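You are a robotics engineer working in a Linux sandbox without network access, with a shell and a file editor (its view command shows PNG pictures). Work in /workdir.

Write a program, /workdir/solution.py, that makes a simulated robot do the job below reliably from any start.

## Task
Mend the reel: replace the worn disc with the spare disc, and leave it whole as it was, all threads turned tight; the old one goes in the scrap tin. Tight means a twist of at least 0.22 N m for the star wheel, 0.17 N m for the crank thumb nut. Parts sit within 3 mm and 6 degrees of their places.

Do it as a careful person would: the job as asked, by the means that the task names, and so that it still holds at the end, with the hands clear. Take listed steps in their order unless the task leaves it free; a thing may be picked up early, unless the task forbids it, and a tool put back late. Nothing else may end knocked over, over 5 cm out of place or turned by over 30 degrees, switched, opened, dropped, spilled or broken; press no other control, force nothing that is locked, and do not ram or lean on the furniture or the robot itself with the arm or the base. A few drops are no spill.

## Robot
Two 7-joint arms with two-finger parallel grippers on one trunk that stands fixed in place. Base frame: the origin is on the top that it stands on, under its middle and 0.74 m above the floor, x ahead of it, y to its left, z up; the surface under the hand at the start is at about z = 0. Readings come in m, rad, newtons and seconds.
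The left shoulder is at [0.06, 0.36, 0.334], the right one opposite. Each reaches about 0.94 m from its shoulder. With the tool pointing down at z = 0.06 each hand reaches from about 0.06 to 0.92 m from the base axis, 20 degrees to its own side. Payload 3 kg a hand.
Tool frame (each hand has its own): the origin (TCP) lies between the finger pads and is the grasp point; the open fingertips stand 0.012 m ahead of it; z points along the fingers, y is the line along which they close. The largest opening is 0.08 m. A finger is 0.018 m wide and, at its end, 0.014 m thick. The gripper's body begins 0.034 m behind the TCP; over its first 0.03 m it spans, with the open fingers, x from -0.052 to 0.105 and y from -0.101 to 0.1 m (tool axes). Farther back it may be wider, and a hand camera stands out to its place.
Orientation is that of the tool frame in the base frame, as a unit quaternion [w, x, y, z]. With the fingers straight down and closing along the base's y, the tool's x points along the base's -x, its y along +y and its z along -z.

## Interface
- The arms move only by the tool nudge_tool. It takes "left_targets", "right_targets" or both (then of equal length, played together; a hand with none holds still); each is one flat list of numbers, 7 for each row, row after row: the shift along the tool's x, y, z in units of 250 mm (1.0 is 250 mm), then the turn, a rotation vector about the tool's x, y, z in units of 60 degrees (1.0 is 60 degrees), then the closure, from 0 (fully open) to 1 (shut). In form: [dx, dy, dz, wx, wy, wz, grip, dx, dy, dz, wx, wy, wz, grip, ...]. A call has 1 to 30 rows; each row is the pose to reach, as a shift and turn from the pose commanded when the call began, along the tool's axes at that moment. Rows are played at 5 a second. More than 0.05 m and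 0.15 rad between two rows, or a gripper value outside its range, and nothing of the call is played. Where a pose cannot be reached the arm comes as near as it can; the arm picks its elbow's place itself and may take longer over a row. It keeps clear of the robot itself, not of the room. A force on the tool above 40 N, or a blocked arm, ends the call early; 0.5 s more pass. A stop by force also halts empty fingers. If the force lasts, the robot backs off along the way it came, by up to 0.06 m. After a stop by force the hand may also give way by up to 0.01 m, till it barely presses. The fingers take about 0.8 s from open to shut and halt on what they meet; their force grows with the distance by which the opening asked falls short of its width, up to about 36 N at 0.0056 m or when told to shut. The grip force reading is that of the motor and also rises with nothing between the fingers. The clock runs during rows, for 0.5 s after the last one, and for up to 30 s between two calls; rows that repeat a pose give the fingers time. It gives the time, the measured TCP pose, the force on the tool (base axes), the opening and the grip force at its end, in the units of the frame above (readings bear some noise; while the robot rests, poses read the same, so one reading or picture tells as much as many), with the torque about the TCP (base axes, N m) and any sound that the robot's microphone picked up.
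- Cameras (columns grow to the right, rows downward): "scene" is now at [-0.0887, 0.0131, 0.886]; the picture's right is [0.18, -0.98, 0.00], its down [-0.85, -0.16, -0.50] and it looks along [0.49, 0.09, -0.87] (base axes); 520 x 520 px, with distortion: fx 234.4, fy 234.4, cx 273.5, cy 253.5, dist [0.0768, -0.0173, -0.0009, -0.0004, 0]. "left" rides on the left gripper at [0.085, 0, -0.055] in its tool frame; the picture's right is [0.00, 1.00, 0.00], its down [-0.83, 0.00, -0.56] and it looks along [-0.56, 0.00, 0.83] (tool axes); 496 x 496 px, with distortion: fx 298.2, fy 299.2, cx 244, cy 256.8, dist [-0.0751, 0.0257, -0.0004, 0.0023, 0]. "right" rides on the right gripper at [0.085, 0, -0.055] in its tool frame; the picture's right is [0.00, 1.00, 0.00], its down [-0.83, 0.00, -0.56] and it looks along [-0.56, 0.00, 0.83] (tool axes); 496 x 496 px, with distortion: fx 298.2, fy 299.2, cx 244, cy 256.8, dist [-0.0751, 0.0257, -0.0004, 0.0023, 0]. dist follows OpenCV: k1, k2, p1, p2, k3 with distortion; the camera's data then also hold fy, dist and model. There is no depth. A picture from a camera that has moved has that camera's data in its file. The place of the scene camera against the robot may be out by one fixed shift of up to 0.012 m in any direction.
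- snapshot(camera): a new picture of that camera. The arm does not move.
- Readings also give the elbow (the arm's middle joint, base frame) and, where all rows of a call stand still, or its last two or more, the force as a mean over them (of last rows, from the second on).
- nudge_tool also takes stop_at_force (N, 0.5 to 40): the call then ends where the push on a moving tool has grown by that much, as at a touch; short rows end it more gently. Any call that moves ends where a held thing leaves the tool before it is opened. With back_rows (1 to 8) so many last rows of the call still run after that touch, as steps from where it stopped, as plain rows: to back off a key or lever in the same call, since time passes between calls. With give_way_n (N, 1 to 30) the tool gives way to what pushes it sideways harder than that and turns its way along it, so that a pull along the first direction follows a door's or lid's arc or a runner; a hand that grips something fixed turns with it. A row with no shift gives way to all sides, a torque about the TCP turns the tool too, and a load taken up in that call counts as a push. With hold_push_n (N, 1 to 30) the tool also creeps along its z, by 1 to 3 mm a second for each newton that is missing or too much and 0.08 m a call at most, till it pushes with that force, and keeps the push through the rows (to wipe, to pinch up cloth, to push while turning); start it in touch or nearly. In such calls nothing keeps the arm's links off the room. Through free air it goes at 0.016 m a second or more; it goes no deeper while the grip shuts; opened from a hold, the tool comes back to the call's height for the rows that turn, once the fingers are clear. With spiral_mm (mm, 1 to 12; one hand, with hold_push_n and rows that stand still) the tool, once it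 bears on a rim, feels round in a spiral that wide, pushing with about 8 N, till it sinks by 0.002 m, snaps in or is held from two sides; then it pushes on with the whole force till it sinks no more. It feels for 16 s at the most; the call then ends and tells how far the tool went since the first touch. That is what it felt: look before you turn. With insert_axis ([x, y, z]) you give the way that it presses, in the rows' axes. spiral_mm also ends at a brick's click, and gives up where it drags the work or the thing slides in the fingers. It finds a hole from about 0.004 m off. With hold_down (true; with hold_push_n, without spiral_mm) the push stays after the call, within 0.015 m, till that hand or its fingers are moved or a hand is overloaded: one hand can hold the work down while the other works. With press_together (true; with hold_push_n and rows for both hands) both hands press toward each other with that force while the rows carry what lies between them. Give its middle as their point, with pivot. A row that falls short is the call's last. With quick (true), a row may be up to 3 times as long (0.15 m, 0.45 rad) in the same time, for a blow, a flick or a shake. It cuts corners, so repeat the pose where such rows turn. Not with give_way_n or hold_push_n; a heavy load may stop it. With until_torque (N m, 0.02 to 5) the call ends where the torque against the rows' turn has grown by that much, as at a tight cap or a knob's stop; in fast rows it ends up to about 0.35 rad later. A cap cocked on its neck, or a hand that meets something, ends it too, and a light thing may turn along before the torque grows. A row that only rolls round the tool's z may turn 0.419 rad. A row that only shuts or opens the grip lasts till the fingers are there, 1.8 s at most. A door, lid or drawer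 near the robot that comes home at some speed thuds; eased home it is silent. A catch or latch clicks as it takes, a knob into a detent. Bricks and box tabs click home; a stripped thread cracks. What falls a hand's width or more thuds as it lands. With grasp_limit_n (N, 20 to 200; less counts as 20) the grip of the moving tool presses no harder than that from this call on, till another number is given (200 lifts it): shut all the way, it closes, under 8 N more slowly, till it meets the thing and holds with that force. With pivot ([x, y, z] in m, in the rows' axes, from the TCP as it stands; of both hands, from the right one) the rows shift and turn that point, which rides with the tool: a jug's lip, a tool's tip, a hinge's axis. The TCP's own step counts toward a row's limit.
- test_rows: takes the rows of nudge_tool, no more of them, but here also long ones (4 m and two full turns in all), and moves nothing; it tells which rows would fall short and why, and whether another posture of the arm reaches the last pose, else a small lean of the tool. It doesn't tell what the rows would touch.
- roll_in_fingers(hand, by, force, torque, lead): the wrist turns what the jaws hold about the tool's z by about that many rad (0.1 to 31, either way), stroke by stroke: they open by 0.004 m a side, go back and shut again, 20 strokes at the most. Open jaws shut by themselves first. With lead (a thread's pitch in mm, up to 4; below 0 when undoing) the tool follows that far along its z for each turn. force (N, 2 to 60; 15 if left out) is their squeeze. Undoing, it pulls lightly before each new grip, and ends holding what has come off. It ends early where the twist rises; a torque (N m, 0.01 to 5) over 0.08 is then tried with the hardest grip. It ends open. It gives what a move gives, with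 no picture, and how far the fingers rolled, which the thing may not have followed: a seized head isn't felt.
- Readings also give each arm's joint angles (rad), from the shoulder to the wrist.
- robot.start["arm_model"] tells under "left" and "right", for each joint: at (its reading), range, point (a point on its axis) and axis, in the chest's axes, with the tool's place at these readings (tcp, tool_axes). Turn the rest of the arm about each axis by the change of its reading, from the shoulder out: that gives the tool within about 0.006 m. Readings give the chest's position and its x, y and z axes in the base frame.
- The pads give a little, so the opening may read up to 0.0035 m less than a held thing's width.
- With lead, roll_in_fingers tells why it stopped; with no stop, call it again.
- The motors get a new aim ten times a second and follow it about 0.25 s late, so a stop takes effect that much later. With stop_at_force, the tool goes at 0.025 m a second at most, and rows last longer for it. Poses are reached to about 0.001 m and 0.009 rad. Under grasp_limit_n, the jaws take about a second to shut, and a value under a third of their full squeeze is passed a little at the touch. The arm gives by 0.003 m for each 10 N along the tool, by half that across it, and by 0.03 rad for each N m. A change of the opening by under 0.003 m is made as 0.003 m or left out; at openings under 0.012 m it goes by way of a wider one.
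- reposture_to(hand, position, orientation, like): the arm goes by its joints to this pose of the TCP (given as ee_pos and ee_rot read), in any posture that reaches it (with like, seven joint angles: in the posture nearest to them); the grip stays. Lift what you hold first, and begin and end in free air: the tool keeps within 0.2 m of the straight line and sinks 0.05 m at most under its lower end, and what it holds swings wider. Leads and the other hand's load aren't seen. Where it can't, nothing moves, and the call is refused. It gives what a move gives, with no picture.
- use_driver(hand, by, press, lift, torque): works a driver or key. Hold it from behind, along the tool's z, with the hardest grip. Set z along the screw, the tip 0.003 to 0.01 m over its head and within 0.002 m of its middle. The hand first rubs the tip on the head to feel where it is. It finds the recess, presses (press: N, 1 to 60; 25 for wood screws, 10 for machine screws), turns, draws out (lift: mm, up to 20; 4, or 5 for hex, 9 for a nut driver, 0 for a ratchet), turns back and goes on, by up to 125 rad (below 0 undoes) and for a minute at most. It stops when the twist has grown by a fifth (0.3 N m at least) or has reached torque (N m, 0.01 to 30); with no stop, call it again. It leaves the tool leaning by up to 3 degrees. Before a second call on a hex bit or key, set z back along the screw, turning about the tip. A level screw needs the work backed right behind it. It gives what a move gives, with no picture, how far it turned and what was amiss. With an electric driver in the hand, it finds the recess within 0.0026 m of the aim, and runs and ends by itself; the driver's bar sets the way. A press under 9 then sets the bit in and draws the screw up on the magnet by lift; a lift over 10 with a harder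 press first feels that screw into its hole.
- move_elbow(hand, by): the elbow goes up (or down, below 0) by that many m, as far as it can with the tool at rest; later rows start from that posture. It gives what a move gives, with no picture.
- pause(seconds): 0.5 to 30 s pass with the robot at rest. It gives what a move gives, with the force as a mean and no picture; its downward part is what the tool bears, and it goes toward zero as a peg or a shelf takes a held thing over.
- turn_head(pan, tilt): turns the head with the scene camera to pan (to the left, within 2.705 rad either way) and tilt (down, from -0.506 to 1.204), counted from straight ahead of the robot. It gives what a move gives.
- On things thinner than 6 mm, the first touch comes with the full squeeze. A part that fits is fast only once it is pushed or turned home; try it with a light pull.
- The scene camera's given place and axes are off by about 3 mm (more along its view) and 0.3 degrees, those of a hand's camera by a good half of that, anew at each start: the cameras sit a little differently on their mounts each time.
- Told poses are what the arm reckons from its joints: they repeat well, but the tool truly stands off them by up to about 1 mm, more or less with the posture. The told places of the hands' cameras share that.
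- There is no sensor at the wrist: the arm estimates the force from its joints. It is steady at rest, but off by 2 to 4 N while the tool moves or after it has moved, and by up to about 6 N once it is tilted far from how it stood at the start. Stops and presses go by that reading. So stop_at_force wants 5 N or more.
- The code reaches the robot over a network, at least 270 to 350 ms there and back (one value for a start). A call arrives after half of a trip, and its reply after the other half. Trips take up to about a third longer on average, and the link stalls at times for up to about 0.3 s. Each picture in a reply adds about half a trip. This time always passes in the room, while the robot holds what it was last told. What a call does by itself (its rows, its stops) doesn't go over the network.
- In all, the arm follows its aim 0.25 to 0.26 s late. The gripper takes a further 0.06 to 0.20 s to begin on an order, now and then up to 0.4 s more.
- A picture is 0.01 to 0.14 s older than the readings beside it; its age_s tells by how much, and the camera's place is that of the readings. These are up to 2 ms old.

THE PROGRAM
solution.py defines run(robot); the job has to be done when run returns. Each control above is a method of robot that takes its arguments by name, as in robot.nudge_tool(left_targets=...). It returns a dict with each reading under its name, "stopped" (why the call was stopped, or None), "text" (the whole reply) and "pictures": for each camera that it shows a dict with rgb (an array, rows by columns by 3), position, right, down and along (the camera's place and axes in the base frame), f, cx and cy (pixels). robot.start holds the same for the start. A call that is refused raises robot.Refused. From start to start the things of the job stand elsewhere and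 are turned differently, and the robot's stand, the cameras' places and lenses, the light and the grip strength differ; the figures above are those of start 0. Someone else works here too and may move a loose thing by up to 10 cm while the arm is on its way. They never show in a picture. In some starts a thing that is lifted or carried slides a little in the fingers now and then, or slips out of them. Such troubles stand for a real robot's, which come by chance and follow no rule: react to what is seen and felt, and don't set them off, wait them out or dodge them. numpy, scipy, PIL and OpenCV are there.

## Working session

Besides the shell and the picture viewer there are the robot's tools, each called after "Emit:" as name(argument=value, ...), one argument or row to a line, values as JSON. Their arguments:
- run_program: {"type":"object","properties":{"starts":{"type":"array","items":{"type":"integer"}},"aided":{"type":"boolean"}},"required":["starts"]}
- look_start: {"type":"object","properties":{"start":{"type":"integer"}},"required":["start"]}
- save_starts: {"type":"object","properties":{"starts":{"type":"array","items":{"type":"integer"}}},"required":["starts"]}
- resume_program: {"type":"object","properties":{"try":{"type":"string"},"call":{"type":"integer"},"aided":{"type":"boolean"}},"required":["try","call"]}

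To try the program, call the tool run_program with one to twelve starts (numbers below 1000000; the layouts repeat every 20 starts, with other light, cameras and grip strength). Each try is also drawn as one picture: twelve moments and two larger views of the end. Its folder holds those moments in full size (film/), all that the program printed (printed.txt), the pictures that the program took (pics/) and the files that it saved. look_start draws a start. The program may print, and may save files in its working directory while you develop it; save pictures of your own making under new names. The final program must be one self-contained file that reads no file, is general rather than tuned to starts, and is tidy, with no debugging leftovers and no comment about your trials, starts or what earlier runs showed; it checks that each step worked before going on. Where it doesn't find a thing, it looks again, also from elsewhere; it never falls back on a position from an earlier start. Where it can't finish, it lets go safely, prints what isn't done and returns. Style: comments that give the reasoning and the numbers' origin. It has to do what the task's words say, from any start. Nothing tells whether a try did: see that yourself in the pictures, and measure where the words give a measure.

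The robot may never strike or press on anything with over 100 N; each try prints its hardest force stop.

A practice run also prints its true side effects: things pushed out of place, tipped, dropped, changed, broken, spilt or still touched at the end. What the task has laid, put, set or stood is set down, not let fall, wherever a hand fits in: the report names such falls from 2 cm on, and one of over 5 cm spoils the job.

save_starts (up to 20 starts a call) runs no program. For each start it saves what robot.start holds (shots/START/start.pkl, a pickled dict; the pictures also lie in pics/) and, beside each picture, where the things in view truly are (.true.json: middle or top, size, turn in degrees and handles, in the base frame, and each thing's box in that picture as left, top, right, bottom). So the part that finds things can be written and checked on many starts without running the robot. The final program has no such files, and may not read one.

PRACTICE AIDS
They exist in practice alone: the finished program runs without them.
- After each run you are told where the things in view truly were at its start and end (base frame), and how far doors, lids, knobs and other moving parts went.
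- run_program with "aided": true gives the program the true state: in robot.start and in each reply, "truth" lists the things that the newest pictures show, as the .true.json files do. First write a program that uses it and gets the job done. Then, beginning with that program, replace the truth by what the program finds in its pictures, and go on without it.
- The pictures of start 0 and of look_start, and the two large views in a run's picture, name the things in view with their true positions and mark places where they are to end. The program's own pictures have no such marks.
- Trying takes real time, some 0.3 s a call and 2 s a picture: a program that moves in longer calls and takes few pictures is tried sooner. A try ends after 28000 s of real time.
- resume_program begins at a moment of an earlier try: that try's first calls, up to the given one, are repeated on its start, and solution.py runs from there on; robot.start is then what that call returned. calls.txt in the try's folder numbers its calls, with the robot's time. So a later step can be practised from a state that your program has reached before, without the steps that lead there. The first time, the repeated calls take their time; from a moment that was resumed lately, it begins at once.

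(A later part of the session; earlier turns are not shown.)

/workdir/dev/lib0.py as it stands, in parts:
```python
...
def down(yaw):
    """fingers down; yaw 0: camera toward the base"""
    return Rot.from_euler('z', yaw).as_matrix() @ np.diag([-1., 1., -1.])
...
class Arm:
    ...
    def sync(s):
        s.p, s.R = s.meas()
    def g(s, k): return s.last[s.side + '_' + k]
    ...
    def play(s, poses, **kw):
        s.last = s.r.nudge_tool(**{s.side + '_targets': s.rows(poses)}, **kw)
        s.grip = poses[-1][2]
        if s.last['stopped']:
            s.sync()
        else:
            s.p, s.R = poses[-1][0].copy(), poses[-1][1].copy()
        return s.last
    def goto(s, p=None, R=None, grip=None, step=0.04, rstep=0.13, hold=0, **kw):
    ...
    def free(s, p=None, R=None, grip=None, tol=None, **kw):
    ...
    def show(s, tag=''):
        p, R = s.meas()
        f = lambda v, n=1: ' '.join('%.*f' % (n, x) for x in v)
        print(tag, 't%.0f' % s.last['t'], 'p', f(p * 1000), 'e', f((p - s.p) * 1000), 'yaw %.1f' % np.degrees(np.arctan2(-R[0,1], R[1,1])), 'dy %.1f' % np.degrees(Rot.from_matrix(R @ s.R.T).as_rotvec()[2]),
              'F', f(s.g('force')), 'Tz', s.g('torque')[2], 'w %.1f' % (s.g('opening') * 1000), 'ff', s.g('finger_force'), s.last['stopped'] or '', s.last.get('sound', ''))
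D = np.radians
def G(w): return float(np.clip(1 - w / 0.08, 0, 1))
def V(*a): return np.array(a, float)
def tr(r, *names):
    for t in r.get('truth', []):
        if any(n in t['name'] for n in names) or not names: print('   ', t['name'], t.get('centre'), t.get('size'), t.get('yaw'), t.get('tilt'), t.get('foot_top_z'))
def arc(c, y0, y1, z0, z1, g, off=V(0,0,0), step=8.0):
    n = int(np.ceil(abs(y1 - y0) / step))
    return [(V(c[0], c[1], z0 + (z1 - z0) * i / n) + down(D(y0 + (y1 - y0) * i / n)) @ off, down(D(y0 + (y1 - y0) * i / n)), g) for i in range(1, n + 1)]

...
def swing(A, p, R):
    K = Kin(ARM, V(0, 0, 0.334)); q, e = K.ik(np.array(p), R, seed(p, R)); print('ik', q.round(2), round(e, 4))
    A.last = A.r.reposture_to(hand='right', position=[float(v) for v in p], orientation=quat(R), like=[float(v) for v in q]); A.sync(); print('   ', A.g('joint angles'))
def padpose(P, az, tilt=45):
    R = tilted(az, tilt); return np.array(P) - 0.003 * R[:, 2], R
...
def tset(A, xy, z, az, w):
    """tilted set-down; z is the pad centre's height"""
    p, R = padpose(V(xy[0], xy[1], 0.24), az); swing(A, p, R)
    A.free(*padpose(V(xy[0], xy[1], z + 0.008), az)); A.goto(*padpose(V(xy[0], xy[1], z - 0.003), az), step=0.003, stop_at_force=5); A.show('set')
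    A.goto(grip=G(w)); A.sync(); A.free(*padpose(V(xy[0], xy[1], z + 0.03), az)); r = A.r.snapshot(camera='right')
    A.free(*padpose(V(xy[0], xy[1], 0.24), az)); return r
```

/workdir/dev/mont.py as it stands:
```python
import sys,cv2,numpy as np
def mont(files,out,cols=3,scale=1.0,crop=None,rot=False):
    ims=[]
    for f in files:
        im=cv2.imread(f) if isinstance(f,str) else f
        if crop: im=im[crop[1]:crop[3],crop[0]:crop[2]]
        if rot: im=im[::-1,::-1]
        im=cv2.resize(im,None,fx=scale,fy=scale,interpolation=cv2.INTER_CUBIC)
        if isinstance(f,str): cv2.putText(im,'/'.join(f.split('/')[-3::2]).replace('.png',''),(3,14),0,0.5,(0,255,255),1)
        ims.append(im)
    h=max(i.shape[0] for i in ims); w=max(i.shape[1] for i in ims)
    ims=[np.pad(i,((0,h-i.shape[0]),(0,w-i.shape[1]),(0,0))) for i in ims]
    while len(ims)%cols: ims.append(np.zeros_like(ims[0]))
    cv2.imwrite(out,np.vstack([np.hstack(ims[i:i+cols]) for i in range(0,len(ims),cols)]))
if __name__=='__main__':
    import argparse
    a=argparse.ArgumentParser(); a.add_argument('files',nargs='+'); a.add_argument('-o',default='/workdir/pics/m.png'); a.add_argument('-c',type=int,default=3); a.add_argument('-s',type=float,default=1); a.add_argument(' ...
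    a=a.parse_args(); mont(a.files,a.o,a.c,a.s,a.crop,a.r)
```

```bash
cd /workdir; grep '^spiral' runs/015_start0/printed.txt
cat > dev/e13.py <<'E'
def st(A): 
    return (A.last['stopped'] or '')
def spiral(A, mm=3, push=6):
    ax = [float(v) for v in A.R.T @ V(0,0,-1)]
    A.play([(A.p, A.R, 1)] * 2, hold_push_n=push, spiral_mm=mm, insert_axis=ax); A.sync(); A.show('spiral')
def lift(A, z1):
    for k in range(6):
        A.goto(V(A.p[0], A.p[1], z1), step=0.003, stop_at_force=6); A.show('  lift')
        if not A.last['stopped']: return
        p = A.p + [0,0,0.002]
        A.play([(p + [0.0015*np.cos(a), 0.0015*np.sin(a), 0], A.R, 1) for a in np.repeat(np.arange(4)*np.pi/2, 2)] + [(p, A.R, 1)]); A.show('  wig'); A.sync()
def insert(A, zseat):
    for k in range(6):
        A.goto(V(A.p[0], A.p[1], zseat - 0.003), step=0.004, stop_at_force=5); A.show('down')
        if A.p[2] < zseat + 0.002: break
        spiral(A)
        if A.p[2] < zseat + 0.002: break
def run(robot):
    A = Arm(robot, 'right'); A.grip = 1
    c = np.array([0.352, 0.1, 0]); az = 0
    PS = (0.52, -0.19)
    tset(A, PS, 0.0135, 0+90, 0.06)
    swing(A, *padpose(c + [0,0,0.24], az)); A.goto(grip=G(0.06))
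    A.free(*padpose(c + [0,0,0.16], az)); robot.snapshot(camera='right')
    A.goto(*padpose(c + [0,0,0.1095], az), step=0.005, stop_at_force=8, hold=1); A.show('at disc'); robot.snapshot(camera='right')
    A.goto(grip=1); A.show('shut'); A.sync()
    lift(A, 0.2); tr(robot.snapshot(camera='right'), 'worn')
    tset(A, (0.417, -0.176), 0.022, 90, 0.056); tr(robot.snapshot(camera='right'), 'worn')
    s = V(0.291, -0.066, 0)
    swing(A, *padpose(s + [0,0,0.2], 150)); A.goto(grip=G(0.06))
    A.free(*padpose(s + [0,0,0.06], 150)); robot.snapshot(camera='right')
    A.goto(*padpose(s + [0,0,0.010], 150), step=0.003, stop_at_force=5); A.show('touch')
    A.goto(A.p + [0,0,0.0012], hold=1); A.show('up'); A.goto(grip=1); A.show('shut'); A.sync()
    A.free(A.p + [0,0,0.15]); tr(robot.snapshot(camera='right'), 'spare')
    swing(A, *padpose(c + [0,0,0.24], az)); A.free(*padpose(c + [0,0,0.195], az), tol=0.0005); tr(robot.snapshot(camera='right'), 'spare')
    insert(A, 0.1115); tr(robot.snapshot(camera='right'), 'spare')
    A.goto(grip=G(0.06)); A.free(A.p + [0,0,0.1]); tr(robot.snapshot(camera='right'), 'spare')
E
cat dev/lib0.py dev/e13.py > solution.py
```

```text
spiral t597 p 350.3 99.3 175.9 e 0.0 0.0 0.0 yaw -179.9 dy 0.0 F 1.5 0.4 0.6 Tz -0.1 w 44.8 ff 35.6 stopped in row 2 (right hand): it sank and bears again, or is held from two sides; the commanded pose is now the measured one 
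spiral t618 p 350.0 100.2 120.1 e 0.0 0.0 0.0 yaw -179.9 dy 0.0 F 0.9 -0.2 2.2 Tz -0.15 w 44.8 ff 35.8 stopped in row 2 (right hand): it sank and bears again, or is held from two sides; the commanded pose is now the measured one 
```

Emit:
resume_program(
  try="012_start0",
  call=266,
  aided=true,
)

```text
start 0: the program ran to its end; ended at 674 s after 50 calls; force stops 1, the hardest at 40 N; side effects: none; picture: runs/016_start0/film.png
truly, at the start (base frame, m): spare disc middle [0.291, -0.066, 0.005], turned 71.0 degrees; drag cover middle [0.352, 0.1, 0.115], turned -90.0 degrees; reel crank middle [0.352, 0.087, 0.18], turned -90.0 degrees; star wheel middle [0.352, 0.098, 0.154], turned -90.0 degrees; crank thumb nut middle [0.352, 0.1, 0.177], turned -90.0 degrees; troll scrap top [0.417, -0.176, 0.004], turned -106.0 degrees; leaflet middle [0.576, 0.19, 0.133], turned -92.0 degrees; scrap tin middle [0.417, -0.176, 0.014], turned -106.0 degrees
truly, at the end (base frame, m): pressure plate middle [0.519, -0.19, 0.008], turned 0.0 degrees; drag cover middle [0.599, -0.17, 0.018], turned 0.0 degrees; spacer sleeve middle [0.22, -0.088, 0.008], turned -90.0 degrees; reel crank middle [0.361, -0.303, 0.019], turned -90.0 degrees; star wheel middle [0.28, -0.15, 0.006], turned 20.0 degrees; crank thumb nut middle [0.208, -0.15, 0.008], turned 119.0 degrees; worn disc middle [0.289, -0.065, 0.018], turned 64.0 degrees; troll scrap top [0.29, -0.066, 0.013], turned -45.0 degrees; scrap tin middle [0.29, -0.066, 0.023], turned -45.0 degrees; leaflet middle [0.576, 0.19, 0.133], turned -92.0 degrees
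0.046, 0.009] 4.0 1 [0.215, 0.225]
ik [ 0.6  -0.08 -0.    2.58  0.76  1.18  0.63] 0.0
    [0.55, -0.086, 0.051, 2.581, 0.764, 1.183, 0.628]
touch t612 p 293.6 -66.0 39.3 e 0.0 0.0 0.0 yaw -29.9 dy 0.0 F -0.7 -0.7 0.9 Tz -0.13 w 57.0 ff 0.0 stopped in row 10 (right hand): the force on the tool changed by as much as was asked; the commanded pose now lies on the row's line, as far along as the tool got 
up t613 p 293.2 -66.0 40.1 e -0.4 0.0 -0.4 yaw -30.0 dy -0.1 F -1.3 -1.0 -2.5 Tz -0.19 w 57.0 ff 0.0  
shut t615 p 293.5 -66.6 40.7 e -0.1 -0.6 0.2 yaw -29.9 dy 0.0 F -0.5 0.9 -0.5 Tz -0.12 w 0.0 ff 27.9  
    spare disc [0.291, -0.066, 0.005] [0.046, 0.046, 0.009] 71.0 0 [0.0, 0.009]
ik [ 1.15  0.05  0.    2.35 -1.18  0.77 -1.08] 0.0
    [1.073, 0.056, 0.075, 2.344, -1.185, 0.777, -1.082]
    spare disc [0.291, -0.066, 0.005] [0.046, 0.046, 0.009] 71.0 0 [0.0, 0.009]
down t630 p 349.8 100.8 190.2 e 0.0 0.0 0.0 yaw 179.9 dy 0.0 F -0.2 -0.1 0.8 Tz -0.01 w 0.0 ff 27.7 stopped in row 4 (right hand): the force on the tool changed by as much as was asked; the commanded pose now lies on the row's line, as far along as the tool got 
spiral t641 p 341.5 99.3 183.7 e 0.0 0.0 0.0 yaw -179.8 dy 0.0 F 1.2 0.3 0.0 Tz -0.08 w 0.0 ff 28.2 stopped in row 2 (right hand): it sank and bears again, or is held from two sides; the commanded pose is now the measured one 
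down t643 p 341.9 99.5 184.1 e 0.0 0.0 0.0 yaw -179.9 dy 0.0 F 0.4 0.5 1.0 Tz -0.04 w 0.0 ff 27.7 stopped in row 2 (right hand): the force on the tool changed by as much as was asked; the commanded pose now lies on the row's line, as far along as the tool got 
spiral t658 p 333.7 96.2 169.9 e 0.0 0.0 0.0 yaw 177.5 dy 0.0 F 0.5 -1.3 1.3 Tz 0.02 w 0.0 ff 27.9 stopped in row 2 (right hand): it sank and bears again, or is held from two sides; the commanded pose is now the measured one 
down t659 p 333.8 96.4 170.1 e 0.0 0.0 0.0 yaw 177.5 dy 0.0 F 1.2 0.6 1.7 Tz -0.11 w 0.0 ff 28.2 stopped in row 2 (right hand): the force on the tool changed by as much as was asked; the commanded pose now lies on the row's line, as far along as the tool got 
spiral t670 p 332.0 94.0 111.1 e 0.0 0.0 0.0 yaw 176.0 dy 0.0 F 0.3 2.4 1.8 Tz -0.06 w 0.0 ff 27.8 stopped in row 2 (right hand): it sank and bears again, or is held from two sides; the commanded pose is now the measured one 
    spare disc [0.291, -0.066, 0.005] [0.046, 0.046, 0.009] 71.0 0 [0.0, 0.009]
    spare disc [0.291, -0.066, 0.005] [0.046, 0.046, 0.009] 71.0 0 [0.0, 0.009]
```

```bash
cd /workdir; sed 's/stopped in row \([0-9]*\) (right hand): \(.\{30\}\).*/STOP\1 \2/' runs/016_start0/printed.txt | cut -c1-200 | head -24; python dev/mont.py runs/016_start0/pics/*_right.png -c 4 -s 0.8
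```

```text
ik [ 0.15 -0.03 -0.    2.44  1.05  0.94  0.97] 0.0
    [0.258, -0.03, -0.113, 2.436, 1.054, 0.937, 0.963]
set t564 p 519.1 -192.0 15.2 e 0.0 0.0 0.0 yaw -90.1 dy 0.0 F -0.5 0.0 0.8 Tz -0.04 w 44.8 ff 35.5 STOP4 the force on the tool changed 
ik [ 1.15  0.05  0.    2.35 -1.18  0.77 -1.08] 0.0
    [0.955, 0.054, 0.192, 2.347, -1.197, 0.777, -1.077]
at disc t580 p 349.8 99.6 111.8 e -0.1 -0.4 0.2 yaw 179.9 dy -0.1 F 0.6 -0.1 0.4 Tz 0.03 w 59.9 ff 0.1  
shut t582 p 349.6 99.6 111.7 e -0.3 -0.4 0.1 yaw 179.9 dy -0.1 F 1.0 0.0 0.3 Tz 0.02 w 44.8 ff 36.0  
  lift t589 p 349.6 99.4 200.2 e 0.0 -0.2 0.2 yaw 179.9 dy 0.0 F 0.1 0.0 0.0 Tz -0.17 w 44.8 ff 35.8  
    worn disc [0.352, 0.099, 0.189] [0.046, 0.046, 0.009] -88.0 0 [0.184, 0.193]
ik [ 0.24 -0.32  0.    2.75  1.12  0.87  0.98] 0.0
    [0.237, -0.321, 0.002, 2.749, 1.119, 0.873, 0.984]
set t598 p 418.0 -178.5 28.4 e 0.0 0.0 0.0 yaw -89.8 dy 0.0 F -0.6 1.5 0.6 Tz 0.0 w 44.8 ff 35.8 STOP3 the force on the tool changed 
    worn disc [0.415, -0.174, 0.22] [0.046, 0.046, 0.009] 4.0 1 [0.215, 0.225]
ik [ 0.6  -0.08 -0.    2.58  0.76  1.18  0.63] 0.0
    [0.55, -0.086, 0.051, 2.581, 0.764, 1.183, 0.628]
touch t612 p 293.6 -66.0 39.3 e 0.0 0.0 0.0 yaw -29.9 dy 0.0 F -0.7 -0.7 0.9 Tz -0.13 w 57.0 ff 0.0 STOP10 the force on the tool changed 
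up t613 p 293.2 -66.0 40.1 e -0.4 0.0 -0.4 yaw -30.0 dy -0.1 F -1.3 -1.0 -2.5 Tz -0.19 w 57.0 ff 0.0  
shut t615 p 293.5 -66.6 40.7 e -0.1 -0.6 0.2 yaw -29.9 dy 0.0 F -0.5 0.9 -0.5 Tz -0.12 w 0.0 ff 27.9  
    spare disc [0.291, -0.066, 0.005] [0.046, 0.046, 0.009] 71.0 0 [0.0, 0.009]
ik [ 1.15  0.05  0.    2.35 -1.18  0.77 -1.08] 0.0
    [1.073, 0.056, 0.075, 2.344, -1.185, 0.777, -1.082]
    spare disc [0.291, -0.066, 0.005] [0.046, 0.046, 0.009] 71.0 0 [0.0, 0.009]
down t630 p 349.8 100.8 190.2 e 0.0 0.0 0.0 yaw 179.9 dy 0.0 F -0.2 -0.1 0.8 Tz -0.01 w 0.0 ff 27.7 STOP4 the force on the tool changed 
spiral t641 p 341.5 99.3 183.7 e 0.0 0.0 0.0 yaw -179.8 dy 0.0 F 1.2 0.3 0.0 Tz -0.08 w 0.0 ff 28.2 STOP2 it sank and bears again, or is
```

View /workdir/pics/m.png

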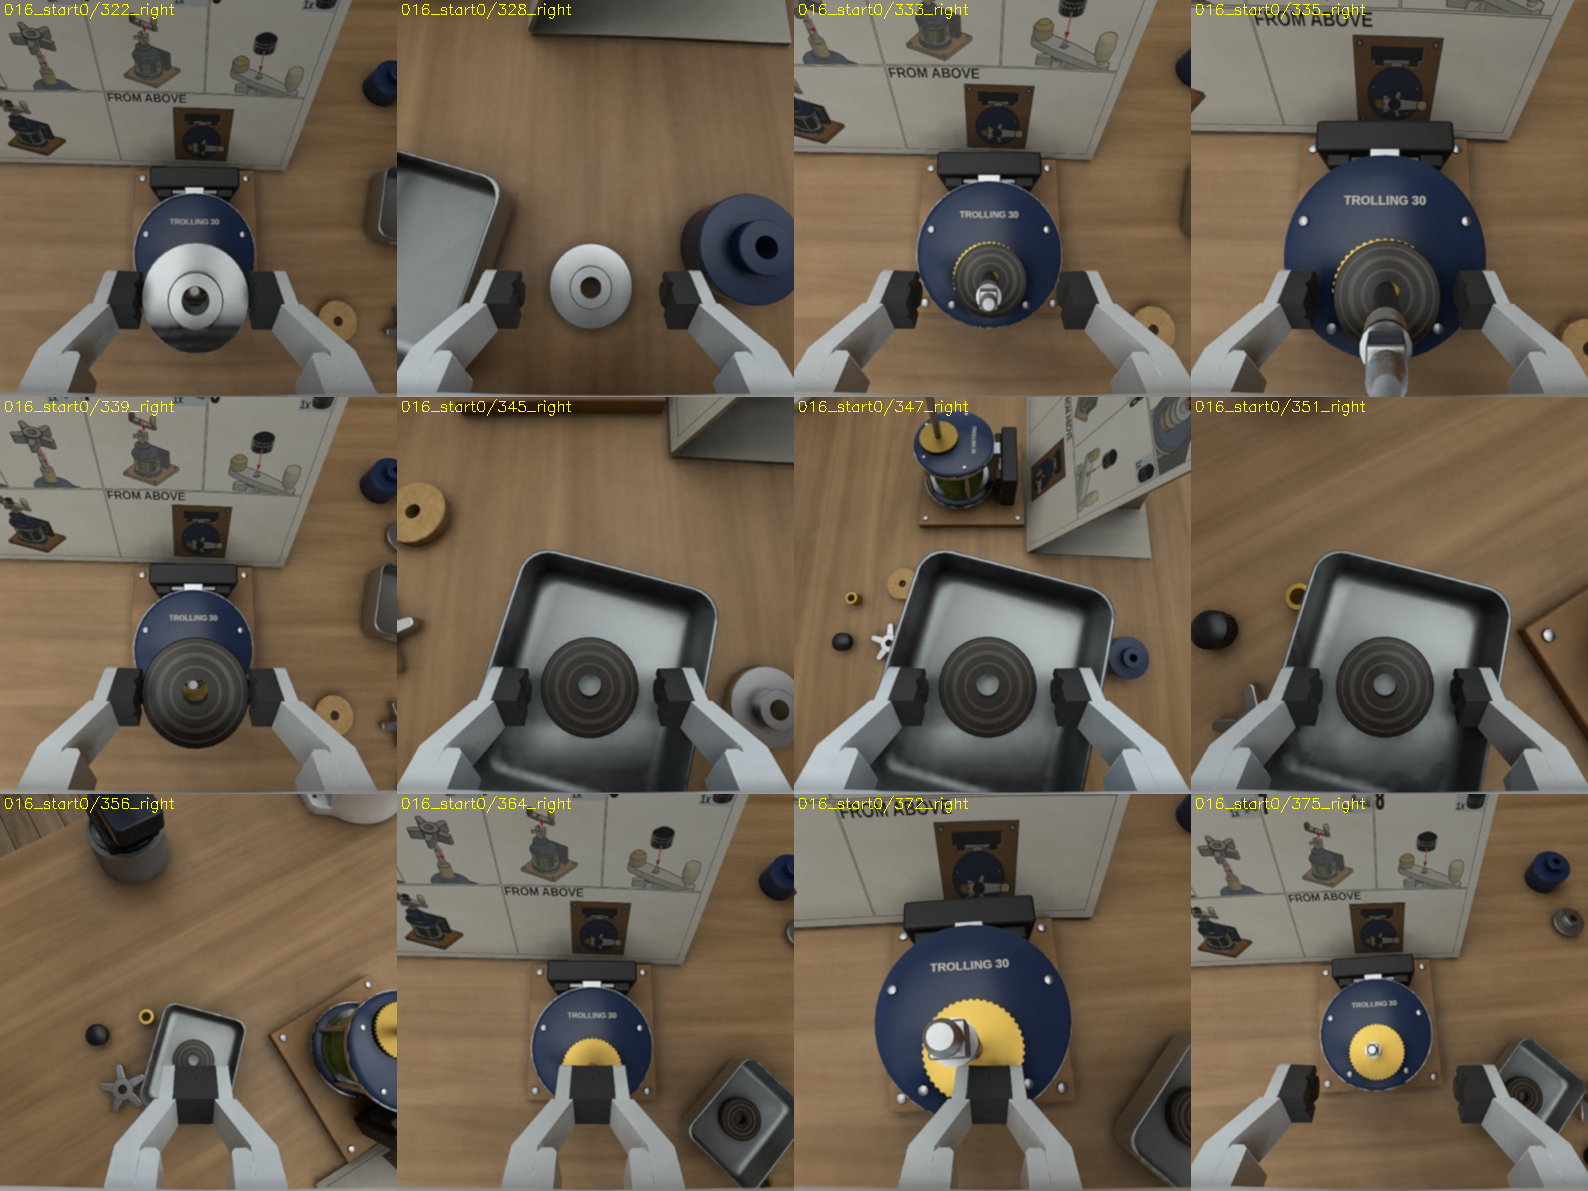

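```bash
cd /workdir; sed -i 's/s.last\[.stopped.\] or .., s.last.get/(s.last["stopped"] or "")[27:75], s.last.get/' dev/lib0.py; grep -n "27:75" dev/lib0.py | head -2
cat > dev/e14.py <<'E'
def spiral(A, mm=3, push=6):
    ax = [float(v) for v in A.R.T @ V(0,0,-1)]
    A.play([(A.p, A.R, 1)] * 2, hold_push_n=push, spiral_mm=mm, insert_axis=ax); A.sync(); A.show('spiral'); print('     ', A.last['text'].split('\n')[-2:])
def lift(A, z1):
    for k in range(6):
        A.goto(V(A.p[0], A.p[1], z1), step=0.003, stop_at_force=6); A.show('  lift')
        if not A.last['stopped']: return
        p = A.p + [0,0,0.002]
        A.play([(p + [0.0015*np.cos(a), 0.0015*np.sin(a), 0], A.R, 1) for a in np.repeat(np.arange(4)*np.pi/2, 2)] + [(p, A.R, 1)]); A.show('  wig'); A.sync()
def insert(A, zseat):
    for k in range(4):
        A.goto(V(A.p[0], A.p[1], zseat - 0.003), step=0.004, stop_at_force=5); A.show('down')
        if A.p[2] < zseat + 0.002: break
        spiral(A)
        if A.p[2] < zseat + 0.002: break
def nut(robot):
    tr(robot.snapshot(camera='right'), 'nut', 'crank')
def run(robot):
    A = Arm(robot, 'right'); A.grip = 1
    c = np.array([0.3524, 0.1002, 0])
    for off, dy in [((0,0), 0), ((1.2,0), 0), ((0,1.2), 3), ((0,0), 6), ((0,0), -10), ((0,0), 0)]:
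        print('====', off, dy)
        A.free(c + V(*off, 192) * 0.001, down(D(90 + dy)), tol=0.0005); A.show('above')
        insert(A, 0.1735); tr(robot.snapshot(camera='right'), 'crank')
        if dy == 0 and off == (0, 0) and 'seen' in dir(): break
        seen = 1
        lift(A, 0.192)
    A.goto(grip=G(0.04)); A.free(c + [0,0,0.26])
    n = V(0.22, -0.15, 0)
    A.free(n + [0,0,0.26]); A.free(n + [0,0,0.05]); nut(robot); A.free(n + [0,0,0.015], tol=0.0005); A.goto(grip=1); A.show('nut shut'); A.sync()
    A.free(n + [0,0,0.26]); A.free(c + [0,0,0.26], down(D(130))); A.free(c + [0,0,0.2], tol=0.0005); nut(robot)
    A.goto(c + [0,0,0.18], step=0.002, stop_at_force=5); A.show('touch'); nut(robot)
E
cat dev/lib0.py dev/e14.py > solution.py
```

```text
65:              'F', f(s.g('force')), 'Tz', s.g('torque')[2], 'w %.1f' % (s.g('opening') * 1000), 'ff', s.g('finger_force'), (s.last["stopped"] or "")[27:75], s.last.get('sound', ''))
```

Emit:
resume_program(
  try="006_start0",
  call=56,
  aided=true,
)

```text
start 0: the program ran to its end; ended at 334 s after 68 calls; force stops 0; side effects: troll nut is still touched; picture: runs/017_start0/film.png
truly, at the start (base frame, m): spare disc middle [0.291, -0.066, 0.005], turned 71.0 degrees; drag cover middle [0.352, 0.1, 0.115], turned -90.0 degrees; reel crank middle [0.352, 0.087, 0.18], turned -90.0 degrees; star wheel middle [0.352, 0.098, 0.154], turned -90.0 degrees; crank thumb nut middle [0.352, 0.1, 0.177], turned -90.0 degrees; troll scrap top [0.417, -0.176, 0.004], turned -106.0 degrees; leaflet middle [0.576, 0.19, 0.133], turned -92.0 degrees; scrap tin middle [0.417, -0.176, 0.014], turned -106.0 degrees
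truly, at the end (base frame, m): spare disc middle [0.291, -0.066, 0.005], turned 71.0 degrees; drag cover middle [0.352, 0.1, 0.115], turned -90.0 degrees; spacer sleeve middle [0.352, 0.1, 0.141], turned -90.0 degrees; reel crank middle [0.352, 0.087, 0.18], turned -90.0 degrees; star wheel middle [0.352, 0.098, 0.154], turned -90.0 degrees; crank thumb nut middle [0.352, 0.1, 0.182], turned 162.0 degrees; troll scrap top [0.417, -0.176, 0.004], turned -106.0 degrees; leaflet middle [0.576, 0.19, 0.133], turned -92.0 degrees; scrap tin middle [0.417, -0.176, 0.014], turned -106.0 degrees
-0.6 -0.5 1.9 Tz 0.04 w 21.8 ff 35.8 d): it sank and bears again, or is held from two 
      ['head pan, tilt: [0.182, 1.049]', 'stopped in row 2 (right hand): it sank and bears again, or is held from two sides; the commanded pose is now the measured one']
down t282 p 352.0 99.8 175.6 e 0.0 0.0 0.0 yaw 81.0 dy 0.0 F -0.7 0.7 -1.5 Tz 0.06 w 21.8 ff 36.4 d): the force on the tool changed by as much as  
spiral t290 p 352.1 99.7 172.5 e 0.0 0.0 0.0 yaw 81.0 dy 0.0 F -0.3 0.0 -0.2 Tz 0.02 w 21.8 ff 36.2 d): it sank and bears again, or is held from two 
      ['head pan, tilt: [0.182, 1.049]', 'stopped in row 2 (right hand): it sank and bears again, or is held from two sides; the commanded pose is now the measured one']
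    reel crank [0.35, 0.087, 0.181] [0.106, 0.022, 0.038] -99.0 0 [0.161, 0.2]
    crank thumb nut [0.221, -0.151, 0.008] [0.025, 0.025, 0.016] 122.0 0 [0.0, 0.016]
  lift t293 p 352.0 99.5 191.6 e -0.1 -0.2 -0.4 yaw 81.0 dy 0.0 F 0.8 0.3 -1.0 Tz -0.05 w 21.8 ff 36.4  
==== (0, 0) 0
above t299 p 351.1 100.6 192.4 e 0.0 0.0 0.0 yaw 89.9 dy 0.0 F -0.7 -0.7 -0.8 Tz -0.11 w 21.8 ff 36.1  
down t300 p 351.9 100.7 185.2 e 0.0 0.0 0.0 yaw 89.9 dy 0.0 F -1.2 0.2 -1.0 Tz -0.06 w 21.8 ff 36.2 d): the force on the tool changed by as much as  
spiral t306 p 351.9 99.2 172.5 e 0.0 0.0 0.0 yaw 89.9 dy 0.0 F -0.9 0.8 1.3 Tz -0.03 w 21.8 ff 36.2 d): it sank and bears again, or is held from two 
      ['head pan, tilt: [0.182, 1.049]', 'stopped in row 2 (right hand): it sank and bears again, or is held from two sides; the commanded pose is now the measured one']
    reel crank [0.352, 0.086, 0.181] [0.106, 0.022, 0.038] -90.0 0 [0.161, 0.2]
    crank thumb nut [0.221, -0.151, 0.008] [0.025, 0.025, 0.016] 122.0 0 [0.0, 0.016]
    reel crank [0.352, 0.087, 0.18] [0.106, 0.022, 0.038] -90.0 0 [0.161, 0.199]
    crank thumb nut [0.221, -0.151, 0.008] [0.025, 0.025, 0.016] 122.0 0 [0.0, 0.016]
nut shut t320 p 219.8 -149.7 14.7 e 0.0 0.0 0.0 yaw 89.9 dy 0.0 F -0.1 0.1 -0.2 Tz 0.05 w 23.7 ff 36.5  
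    reel crank [0.352, 0.087, 0.18] [0.106, 0.022, 0.038] -90.0 0 [0.161, 0.199]
    crank thumb nut [0.352, 0.1, 0.192] [0.025, 0.025, 0.016] 162.0 0 [0.184, 0.2]
touch t333 p 352.0 100.6 189.9 e 0.0 0.0 0.0 yaw 130.1 dy 0.0 F -1.7 0.0 1.1 Tz 0.05 w 23.7 ff 35.9 d): the force on the tool changed by as much as  
    reel crank [0.352, 0.087, 0.18] [0.106, 0.022, 0.038] -90.0 0 [0.161, 0.199]
    crank thumb nut [0.352, 0.1, 0.182] [0.025, 0.025, 0.016] 162.0 0 [0.174, 0.19]
```

```bash
cd /workdir; cut -c1-330 runs/017_start0/printed.txt
```

```text
==== (0, 0) 0
above t228 p 352.7 99.9 191.6 e 0.0 0.0 0.0 yaw 89.9 dy 0.0 F -0.1 0.5 -1.9 Tz -0.11 w 21.8 ff 36.1  
down t231 p 352.4 100.0 172.4 e 0.0 0.0 0.0 yaw 89.8 dy 0.0 F -1.4 0.7 0.9 Tz 0.1 w 21.8 ff 35.9 d): the force on the tool changed by as much as  
    reel crank [0.352, 0.087, 0.18] [0.106, 0.022, 0.038] -90.0 0 [0.161, 0.2]
    crank thumb nut [0.221, -0.151, 0.008] [0.025, 0.025, 0.016] 122.0 0 [0.0, 0.016]
  lift t234 p 352.7 100.6 192.2 e 0.3 0.6 0.2 yaw 89.8 dy 0.0 F -0.9 0.1 -0.6 Tz -0.11 w 21.8 ff 35.5  
==== (1.2, 0) 0
above t237 p 353.5 100.4 192.0 e 0.0 0.0 0.0 yaw 89.8 dy 0.0 F 0.7 -0.4 0.9 Tz -0.14 w 21.8 ff 36.5  
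down t238 p 353.6 100.6 185.3 e 0.0 0.0 0.0 yaw 89.8 dy 0.0 F -1.7 -0.1 -1.0 Tz -0.05 w 21.8 ff 36.1 d): the force on the tool changed by as much as  
spiral t242 p 352.7 99.7 172.2 e 0.0 0.0 0.0 yaw 89.8 dy 0.0 F -0.5 0.3 1.3 Tz 0.02 w 21.8 ff 36.0 d): it sank and bears again, or is held from two 
      ['head pan, tilt: [0.182, 1.049]', 'stopped in row 2 (right hand): it sank and bears again, or is held from two sides; the commanded pose is now the measured one']
    reel crank [0.353, 0.087, 0.181] [0.106, 0.022, 0.038] -90.0 0 [0.162, 0.2]
    crank thumb nut [0.221, -0.151, 0.008] [0.025, 0.025, 0.016] 122.0 0 [0.0, 0.016]
  lift t245 p 352.9 100.1 192.0 e 0.2 0.4 0.0 yaw 89.8 dy 0.0 F -0.5 0.6 -0.9 Tz -0.22 w 21.8 ff 36.3  
==== (0, 1.2) 3
above t251 p 352.7 100.8 192.2 e 0.0 0.0 0.0 yaw 93.1 dy 0.0 F -1.5 1.2 -1.9 Tz -0.13 w 21.8 ff 35.9  
down t252 p 353.0 101.0 185.1 e 0.0 0.0 0.0 yaw 93.1 dy 0.0 F -0.2 0.7 -1.4 Tz -0.06 w 21.8 ff 36.2 d): the force on the tool changed by as much as  
spiral t257 p 352.6 100.1 172.3 e 0.0 0.0 0.0 yaw 93.1 dy 0.0 F -0.6 1.8 -0.3 Tz 0.01 w 21.8 ff 35.7 d): it sank and bears again, or is held from two 
      ['head pan, tilt: [0.182, 1.049]', 'stopped in row 2 (right hand): it sank and bears again, or is held from two sides; the commanded pose is now the measured one']
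    reel crank [0.353, 0.087, 0.181] [0.106, 0.022, 0.038] -87.0 0 [0.162, 0.2]
    crank thumb nut [0.221, -0.151, 0.008] [0.025, 0.025, 0.016] 122.0 0 [0.0, 0.016]
  lift t260 p 352.6 99.9 192.1 e 0.0 -0.2 0.1 yaw 93.1 dy -0.0 F -0.2 0.8 -2.7 Tz -0.16 w 21.8 ff 35.7  
==== (0, 0) 6
above t263 p 352.5 100.2 192.1 e 0.0 0.0 0.0 yaw 96.0 dy 0.0 F -0.7 1.0 -1.4 Tz -0.08 w 21.8 ff 35.8  
down t265 p 352.2 99.8 172.5 e 0.0 0.0 0.0 yaw 96.0 dy 0.0 F -0.6 1.3 2.3 Tz 0.11 w 21.8 ff 35.8 d): the force on the tool changed by as much as  
    reel crank [0.353, 0.087, 0.181] [0.106, 0.022, 0.038] -84.0 0 [0.161, 0.2]
    crank thumb nut [0.221, -0.151, 0.008] [0.025, 0.025, 0.016] 122.0 0 [0.0, 0.016]
  lift t268 p 352.3 99.9 191.8 e 0.1 0.1 -0.2 yaw 96.0 dy 0.0 F -0.6 1.1 -1.9 Tz -0.01 w 21.8 ff 36.0  
==== (0, 0) -10
above t274 p 352.6 100.3 192.1 e 0.0 0.0 0.0 yaw 80.3 dy 0.0 F 0.3 0.7 -2.4 Tz -0.15 w 21.8 ff 35.7  
down t276 p 352.6 100.2 179.3 e 0.0 0.0 0.0 yaw 80.3 dy 0.0 F -1.7 1.3 -0.3 Tz -0.03 w 21.8 ff 36.6 d): the force on the tool changed by as much as  
spiral t281 p 351.9 99.7 177.2 e 0.0 0.0 0.0 yaw 80.9 dy 0.0 F -0.6 -0.5 1.9 Tz 0.04 w 21.8 ff 35.8 d): it sank and bears again, or is held from two 
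      ['head pan, tilt: [0.182, 1.049]', 'stopped in row 2 (right hand): it sank and bears again, or is held from two sides; the commanded pose is now the measured one']
down t282 p 352.0 99.8 175.6 e 0.0 0.0 0.0 yaw 81.0 dy 0.0 F -0.7 0.7 -1.5 Tz 0.06 w 21.8 ff 36.4 d): the force on the tool changed by as much as  
spiral t290 p 352.1 99.7 172.5 e 0.0 0.0 0.0 yaw 81.0 dy 0.0 F -0.3 0.0 -0.2 Tz 0.02 w 21.8 ff 36.2 d): it sank and bears again, or is held from two 
      ['head pan, tilt: [0.182, 1.049]', 'stopped in row 2 (right hand): it sank and bears again, or is held from two sides; the commanded pose is now the measured one']
    reel crank [0.35, 0.087, 0.181] [0.106, 0.022, 0.038] -99.0 0 [0.161, 0.2]
    crank thumb nut [0.221, -0.151, 0.008] [0.025, 0.025, 0.016] 122.0 0 [0.0, 0.016]
  lift t293 p 352.0 99.5 191.6 e -0.1 -0.2 -0.4 yaw 81.0 dy 0.0 F 0.8 0.3 -1.0 Tz -0.05 w 21.8 ff 36.4  
==== (0, 0) 0
above t299 p 351.1 100.6 192.4 e 0.0 0.0 0.0 yaw 89.9 dy 0.0 F -0.7 -0.7 -0.8 Tz -0.11 w 21.8 ff 36.1  
down t300 p 351.9 100.7 185.2 e 0.0 0.0 0.0 yaw 89.9 dy 0.0 F -1.2 0.2 -1.0 Tz -0.06 w 21.8 ff 36.2 d): the force on the tool changed by as much as  
spiral t306 p 351.9 99.2 172.5 e 0.0 0.0 0.0 yaw 89.9 dy 0.0 F -0.9 0.8 1.3 Tz -0.03 w 21.8 ff 36.2 d): it sank and bears again, or is held from two 
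      ['head pan, tilt: [0.182, 1.049]', 'stopped in row 2 (right hand): it sank and bears again, or is held from two sides; the commanded pose is now the measured one']
    reel crank [0.352, 0.086, 0.181] [0.106, 0.022, 0.038] -90.0 0 [0.161, 0.2]
    crank thumb nut [0.221, -0.151, 0.008] [0.025, 0.025, 0.016] 122.0 0 [0.0, 0.016]
    reel crank [0.352, 0.087, 0.18] [0.106, 0.022, 0.038] -90.0 0 [0.161, 0.199]
    crank thumb nut [0.221, -0.151, 0.008] [0.025, 0.025, 0.016] 122.0 0 [0.0, 0.016]
nut shut t320 p 219.8 -149.7 14.7 e 0.0 0.0 0.0 yaw 89.9 dy 0.0 F -0.1 0.1 -0.2 Tz 0.05 w 23.7 ff 36.5  
    reel crank [0.352, 0.087, 0.18] [0.106, 0.022, 0.038] -90.0 0 [0.161, 0.199]
    crank thumb nut [0.352, 0.1, 0.192] [0.025, 0.025, 0.016] 162.0 0 [0.184, 0.2]
touch t333 p 352.0 100.6 189.9 e 0.0 0.0 0.0 yaw 130.1 dy 0.0 F -1.7 0.0 1.1 Tz 0.05 w 23.7 ff 35.9 d): the force on the tool changed by as much as  
    reel crank [0.352, 0.087, 0.18] [0.106, 0.022, 0.038] -90.0 0 [0.161, 0.199]
    crank thumb nut [0.352, 0.1, 0.182] [0.025, 0.025, 0.016] 162.0 0 [0.174, 0.19]
```

```bash
cd /workdir; tail -3 runs/017_start0/calls.txt
cat > dev/e15.py <<'E'
def nut(robot):
    tr(robot.snapshot(camera='right'), 'nut', 'crank')
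def run(robot):
    A = Arm(robot, 'right'); A.grip = 1
    c = np.array([0.3524, 0.1002, 0])
    P = lambda z, y, g: (c + [0,0,z], down(D(y)), g)
    z = A.p[2] - 0.0015
    A.goto(*P(z, 130, 1)[:2], hold=1); A.show('press')
    A.play(arc(c, 130, 50, z, z, 1, step=10)); A.show('first'); nut(robot)
    A.play([P(z + 0.003, 50, 1)] * 3); A.show('pull'); nut(robot)
    A.play([P(z, 50, 1)] * 2); 
    z = 0.1875
    for k in range(30):
        A.play([P(z, 50, G(0.033))] + arc(c, 50, 130, z, z, G(0.033), step=20) + [P(z, 130, G(0.033))] + [P(z, 130, 1)] * 2); A.sync(); A.show('  shut')
        cc = A.p.copy()
        A.play(arc(cc, 130, 50, cc[2], cc[2] - 0.0003, 1, step=8 if k < 12 else 4) + [(cc - [0,0,0.0003], down(D(50)), 1)], until_torque=0.3); A.show('stroke %d' % k)
        if k % 3 == 0 or k > 14: nut(robot)
        if A.last['stopped']: break
        A.goto(grip=G(0.033)); A.sync()
        z = max(0.184, z - 0.00028)
    for i in range(16):
        A.goto(R=Rot.from_euler('z', D(-1.5)).as_matrix() @ A.R, hold=2); A.show('step'); print('      ', A.g('torque'), A.last.get('right_mean force'))
        if i % 3 == 2: nut(robot)
    print(A.last['text'])
E
cat dev/lib0.py dev/e15.py > solution.py
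```

```text
122 330.8 s snapshot
123 333.4 s nudge_tool
124 333.7 s snapshot
```

Emit:
resume_program(
  try="017_start0",
  call=124,
  aided=true,
)

```text
start 0: the program ran to its end; ended at 665 s after 137 calls; force stops 1, the hardest at 48 N; side effects: troll crank is still touched; picture: runs/018_start0/film.png
truly, at the start (base frame, m): spare disc middle [0.291, -0.066, 0.005], turned 71.0 degrees; drag cover middle [0.352, 0.1, 0.115], turned -90.0 degrees; reel crank middle [0.352, 0.087, 0.18], turned -90.0 degrees; star wheel middle [0.352, 0.098, 0.154], turned -90.0 degrees; crank thumb nut middle [0.352, 0.1, 0.177], turned -90.0 degrees; troll scrap top [0.417, -0.176, 0.004], turned -106.0 degrees; leaflet middle [0.576, 0.19, 0.133], turned -92.0 degrees; scrap tin middle [0.417, -0.176, 0.014], turned -106.0 degrees
truly, at the end (base frame, m): spare disc middle [0.291, -0.066, 0.005], turned 71.0 degrees; drag cover middle [0.352, 0.1, 0.115], turned -90.0 degrees; spacer sleeve middle [0.352, 0.1, 0.141], turned -90.0 degrees; reel crank middle [0.35, 0.087, 0.18], turned -99.0 degrees; star wheel middle [0.352, 0.098, 0.154], turned -90.0 degrees; crank thumb nut middle [0.352, 0.1, 0.182], turned -102.0 degrees; troll scrap top [0.417, -0.176, 0.004], turned -106.0 degrees; leaflet middle [0.576, 0.19, 0.133], turned -92.0 degrees; scrap tin middle [0.417, -0.176, 0.014], turned -106.0 degrees
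4, -8.55, 2.98]
    reel crank [0.35, 0.087, 0.18] [0.106, 0.022, 0.038] -99.0 0 [0.161, 0.199]
    crank thumb nut [0.352, 0.1, 0.182] [0.025, 0.025, 0.016] -102.0 0 [0.174, 0.19]
step t655 p 356.3 100.2 184.2 e 3.3 -1.0 0.9 yaw 35.4 dy 0.3 F -13.3 -9.3 4.1 Tz 0.34 w 33.7 ff 0.1  
       [-0.26, 0.21, 0.34] [-13.29, -9.53, 4.1]
step t656 p 355.8 100.2 184.3 e 2.8 -1.0 1.0 yaw 34.1 dy 0.5 F -15.8 -10.9 4.0 Tz 0.39 w 33.7 ff 0.1  
       [-0.21, 0.23, 0.39] [-15.71, -10.97, 3.83]
step t658 p 355.1 99.9 184.4 e 2.1 -1.3 1.1 yaw 32.8 dy 0.7 F -18.4 -12.4 5.2 Tz 0.47 w 33.7 ff 0.0  
       [-0.17, 0.19, 0.47] [-18.61, -12.36, 5.3]
    reel crank [0.35, 0.087, 0.18] [0.106, 0.022, 0.038] -99.0 0 [0.161, 0.199]
    crank thumb nut [0.352, 0.1, 0.182] [0.025, 0.025, 0.016] -102.0 0 [0.174, 0.19]
step t660 p 354.6 99.9 184.4 e 1.6 -1.3 1.1 yaw 31.4 dy 0.9 F -19.7 -11.8 6.4 Tz 0.54 w 33.7 ff 0.1  
       [-0.34, 0.21, 0.54] [-19.83, -12.03, 6.4]
step t662 p 354.1 99.9 184.4 e 1.1 -1.3 1.1 yaw 29.8 dy 0.7 F -21.6 -13.3 6.0 Tz 0.54 w 33.7 ff 0.1  
       [-0.13, 0.15, 0.54] [-21.74, -13.34, 6.04]
step t663 p 353.7 99.9 184.4 e 0.7 -1.3 1.1 yaw 28.6 dy 1.0 F -21.8 -14.6 6.6 Tz 0.55 w 33.3 ff 0.0  
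       [-0.04, 0.32, 0.55] [-21.84, -14.63, 6.78]
    reel crank [0.35, 0.087, 0.18] [0.106, 0.022, 0.038] -99.0 0 [0.161, 0.199]
    crank thumb nut [0.352, 0.1, 0.182] [0.025, 0.025, 0.016] -102.0 0 [0.174, 0.19]
step t665 p 353.0 99.9 184.4 e 0.0 -1.3 1.1 yaw 27.1 dy 1.0 F -25.6 -14.9 8.2 Tz 0.71 w 33.3 ff 0.1  
       [-0.15, 0.29, 0.71] [-25.85, -15.09, 8.36]
t: 665.1
left_ee_pos: [0.2995, 0.4997, 0.4]
left_ee_rot: [0.0, 0.0, 1.0, 0.001]
left_force: [0.7, -1.2, 0.1]
left_mean force: [0.71, -1.16, 0.02]
left_torque: [0.11, -0.02, 0.14]
left_opening: 0.0799
left_finger_force: 0.1
left_joint angles: [-0.162, -0.963, -0.267, 2.658, -0.222, 1.435, -0.286]
left_elbow: [-0.1548, 0.347, 0.5799]
right_ee_pos: [0.353, 0.0999, 0.1844]
right_ee_rot: [-0.004, -0.234, 0.972, 0.0]
right_force: [-25.6, -14.9, 8.2]
right_mean force: [-25.85, -15.09, 8.36]
right_torque: [-0.15, 0.29, 0.71]
right_opening: 0.0333
right_finger_force: 0.1
right_joint angles: [-0.843, -0.894, 1.723, 2.143, 1.03, 1.122, -0.134]
right_elbow: [-0.048, -0.1161, 0.522]
right joints allow a turn about the tool's z of: [0.524, -4.014]
chest position: [0.0, -0.0001, 0.334]
chest axes: [[1.0, 0.0, 0.0002], [0.0, 1.0, 0.0001], [-0.0002, -0.0001, 1.0]]
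head pan, tilt: [0.182, 1.049]
stops so far: 1, the hardest at 48 N
```

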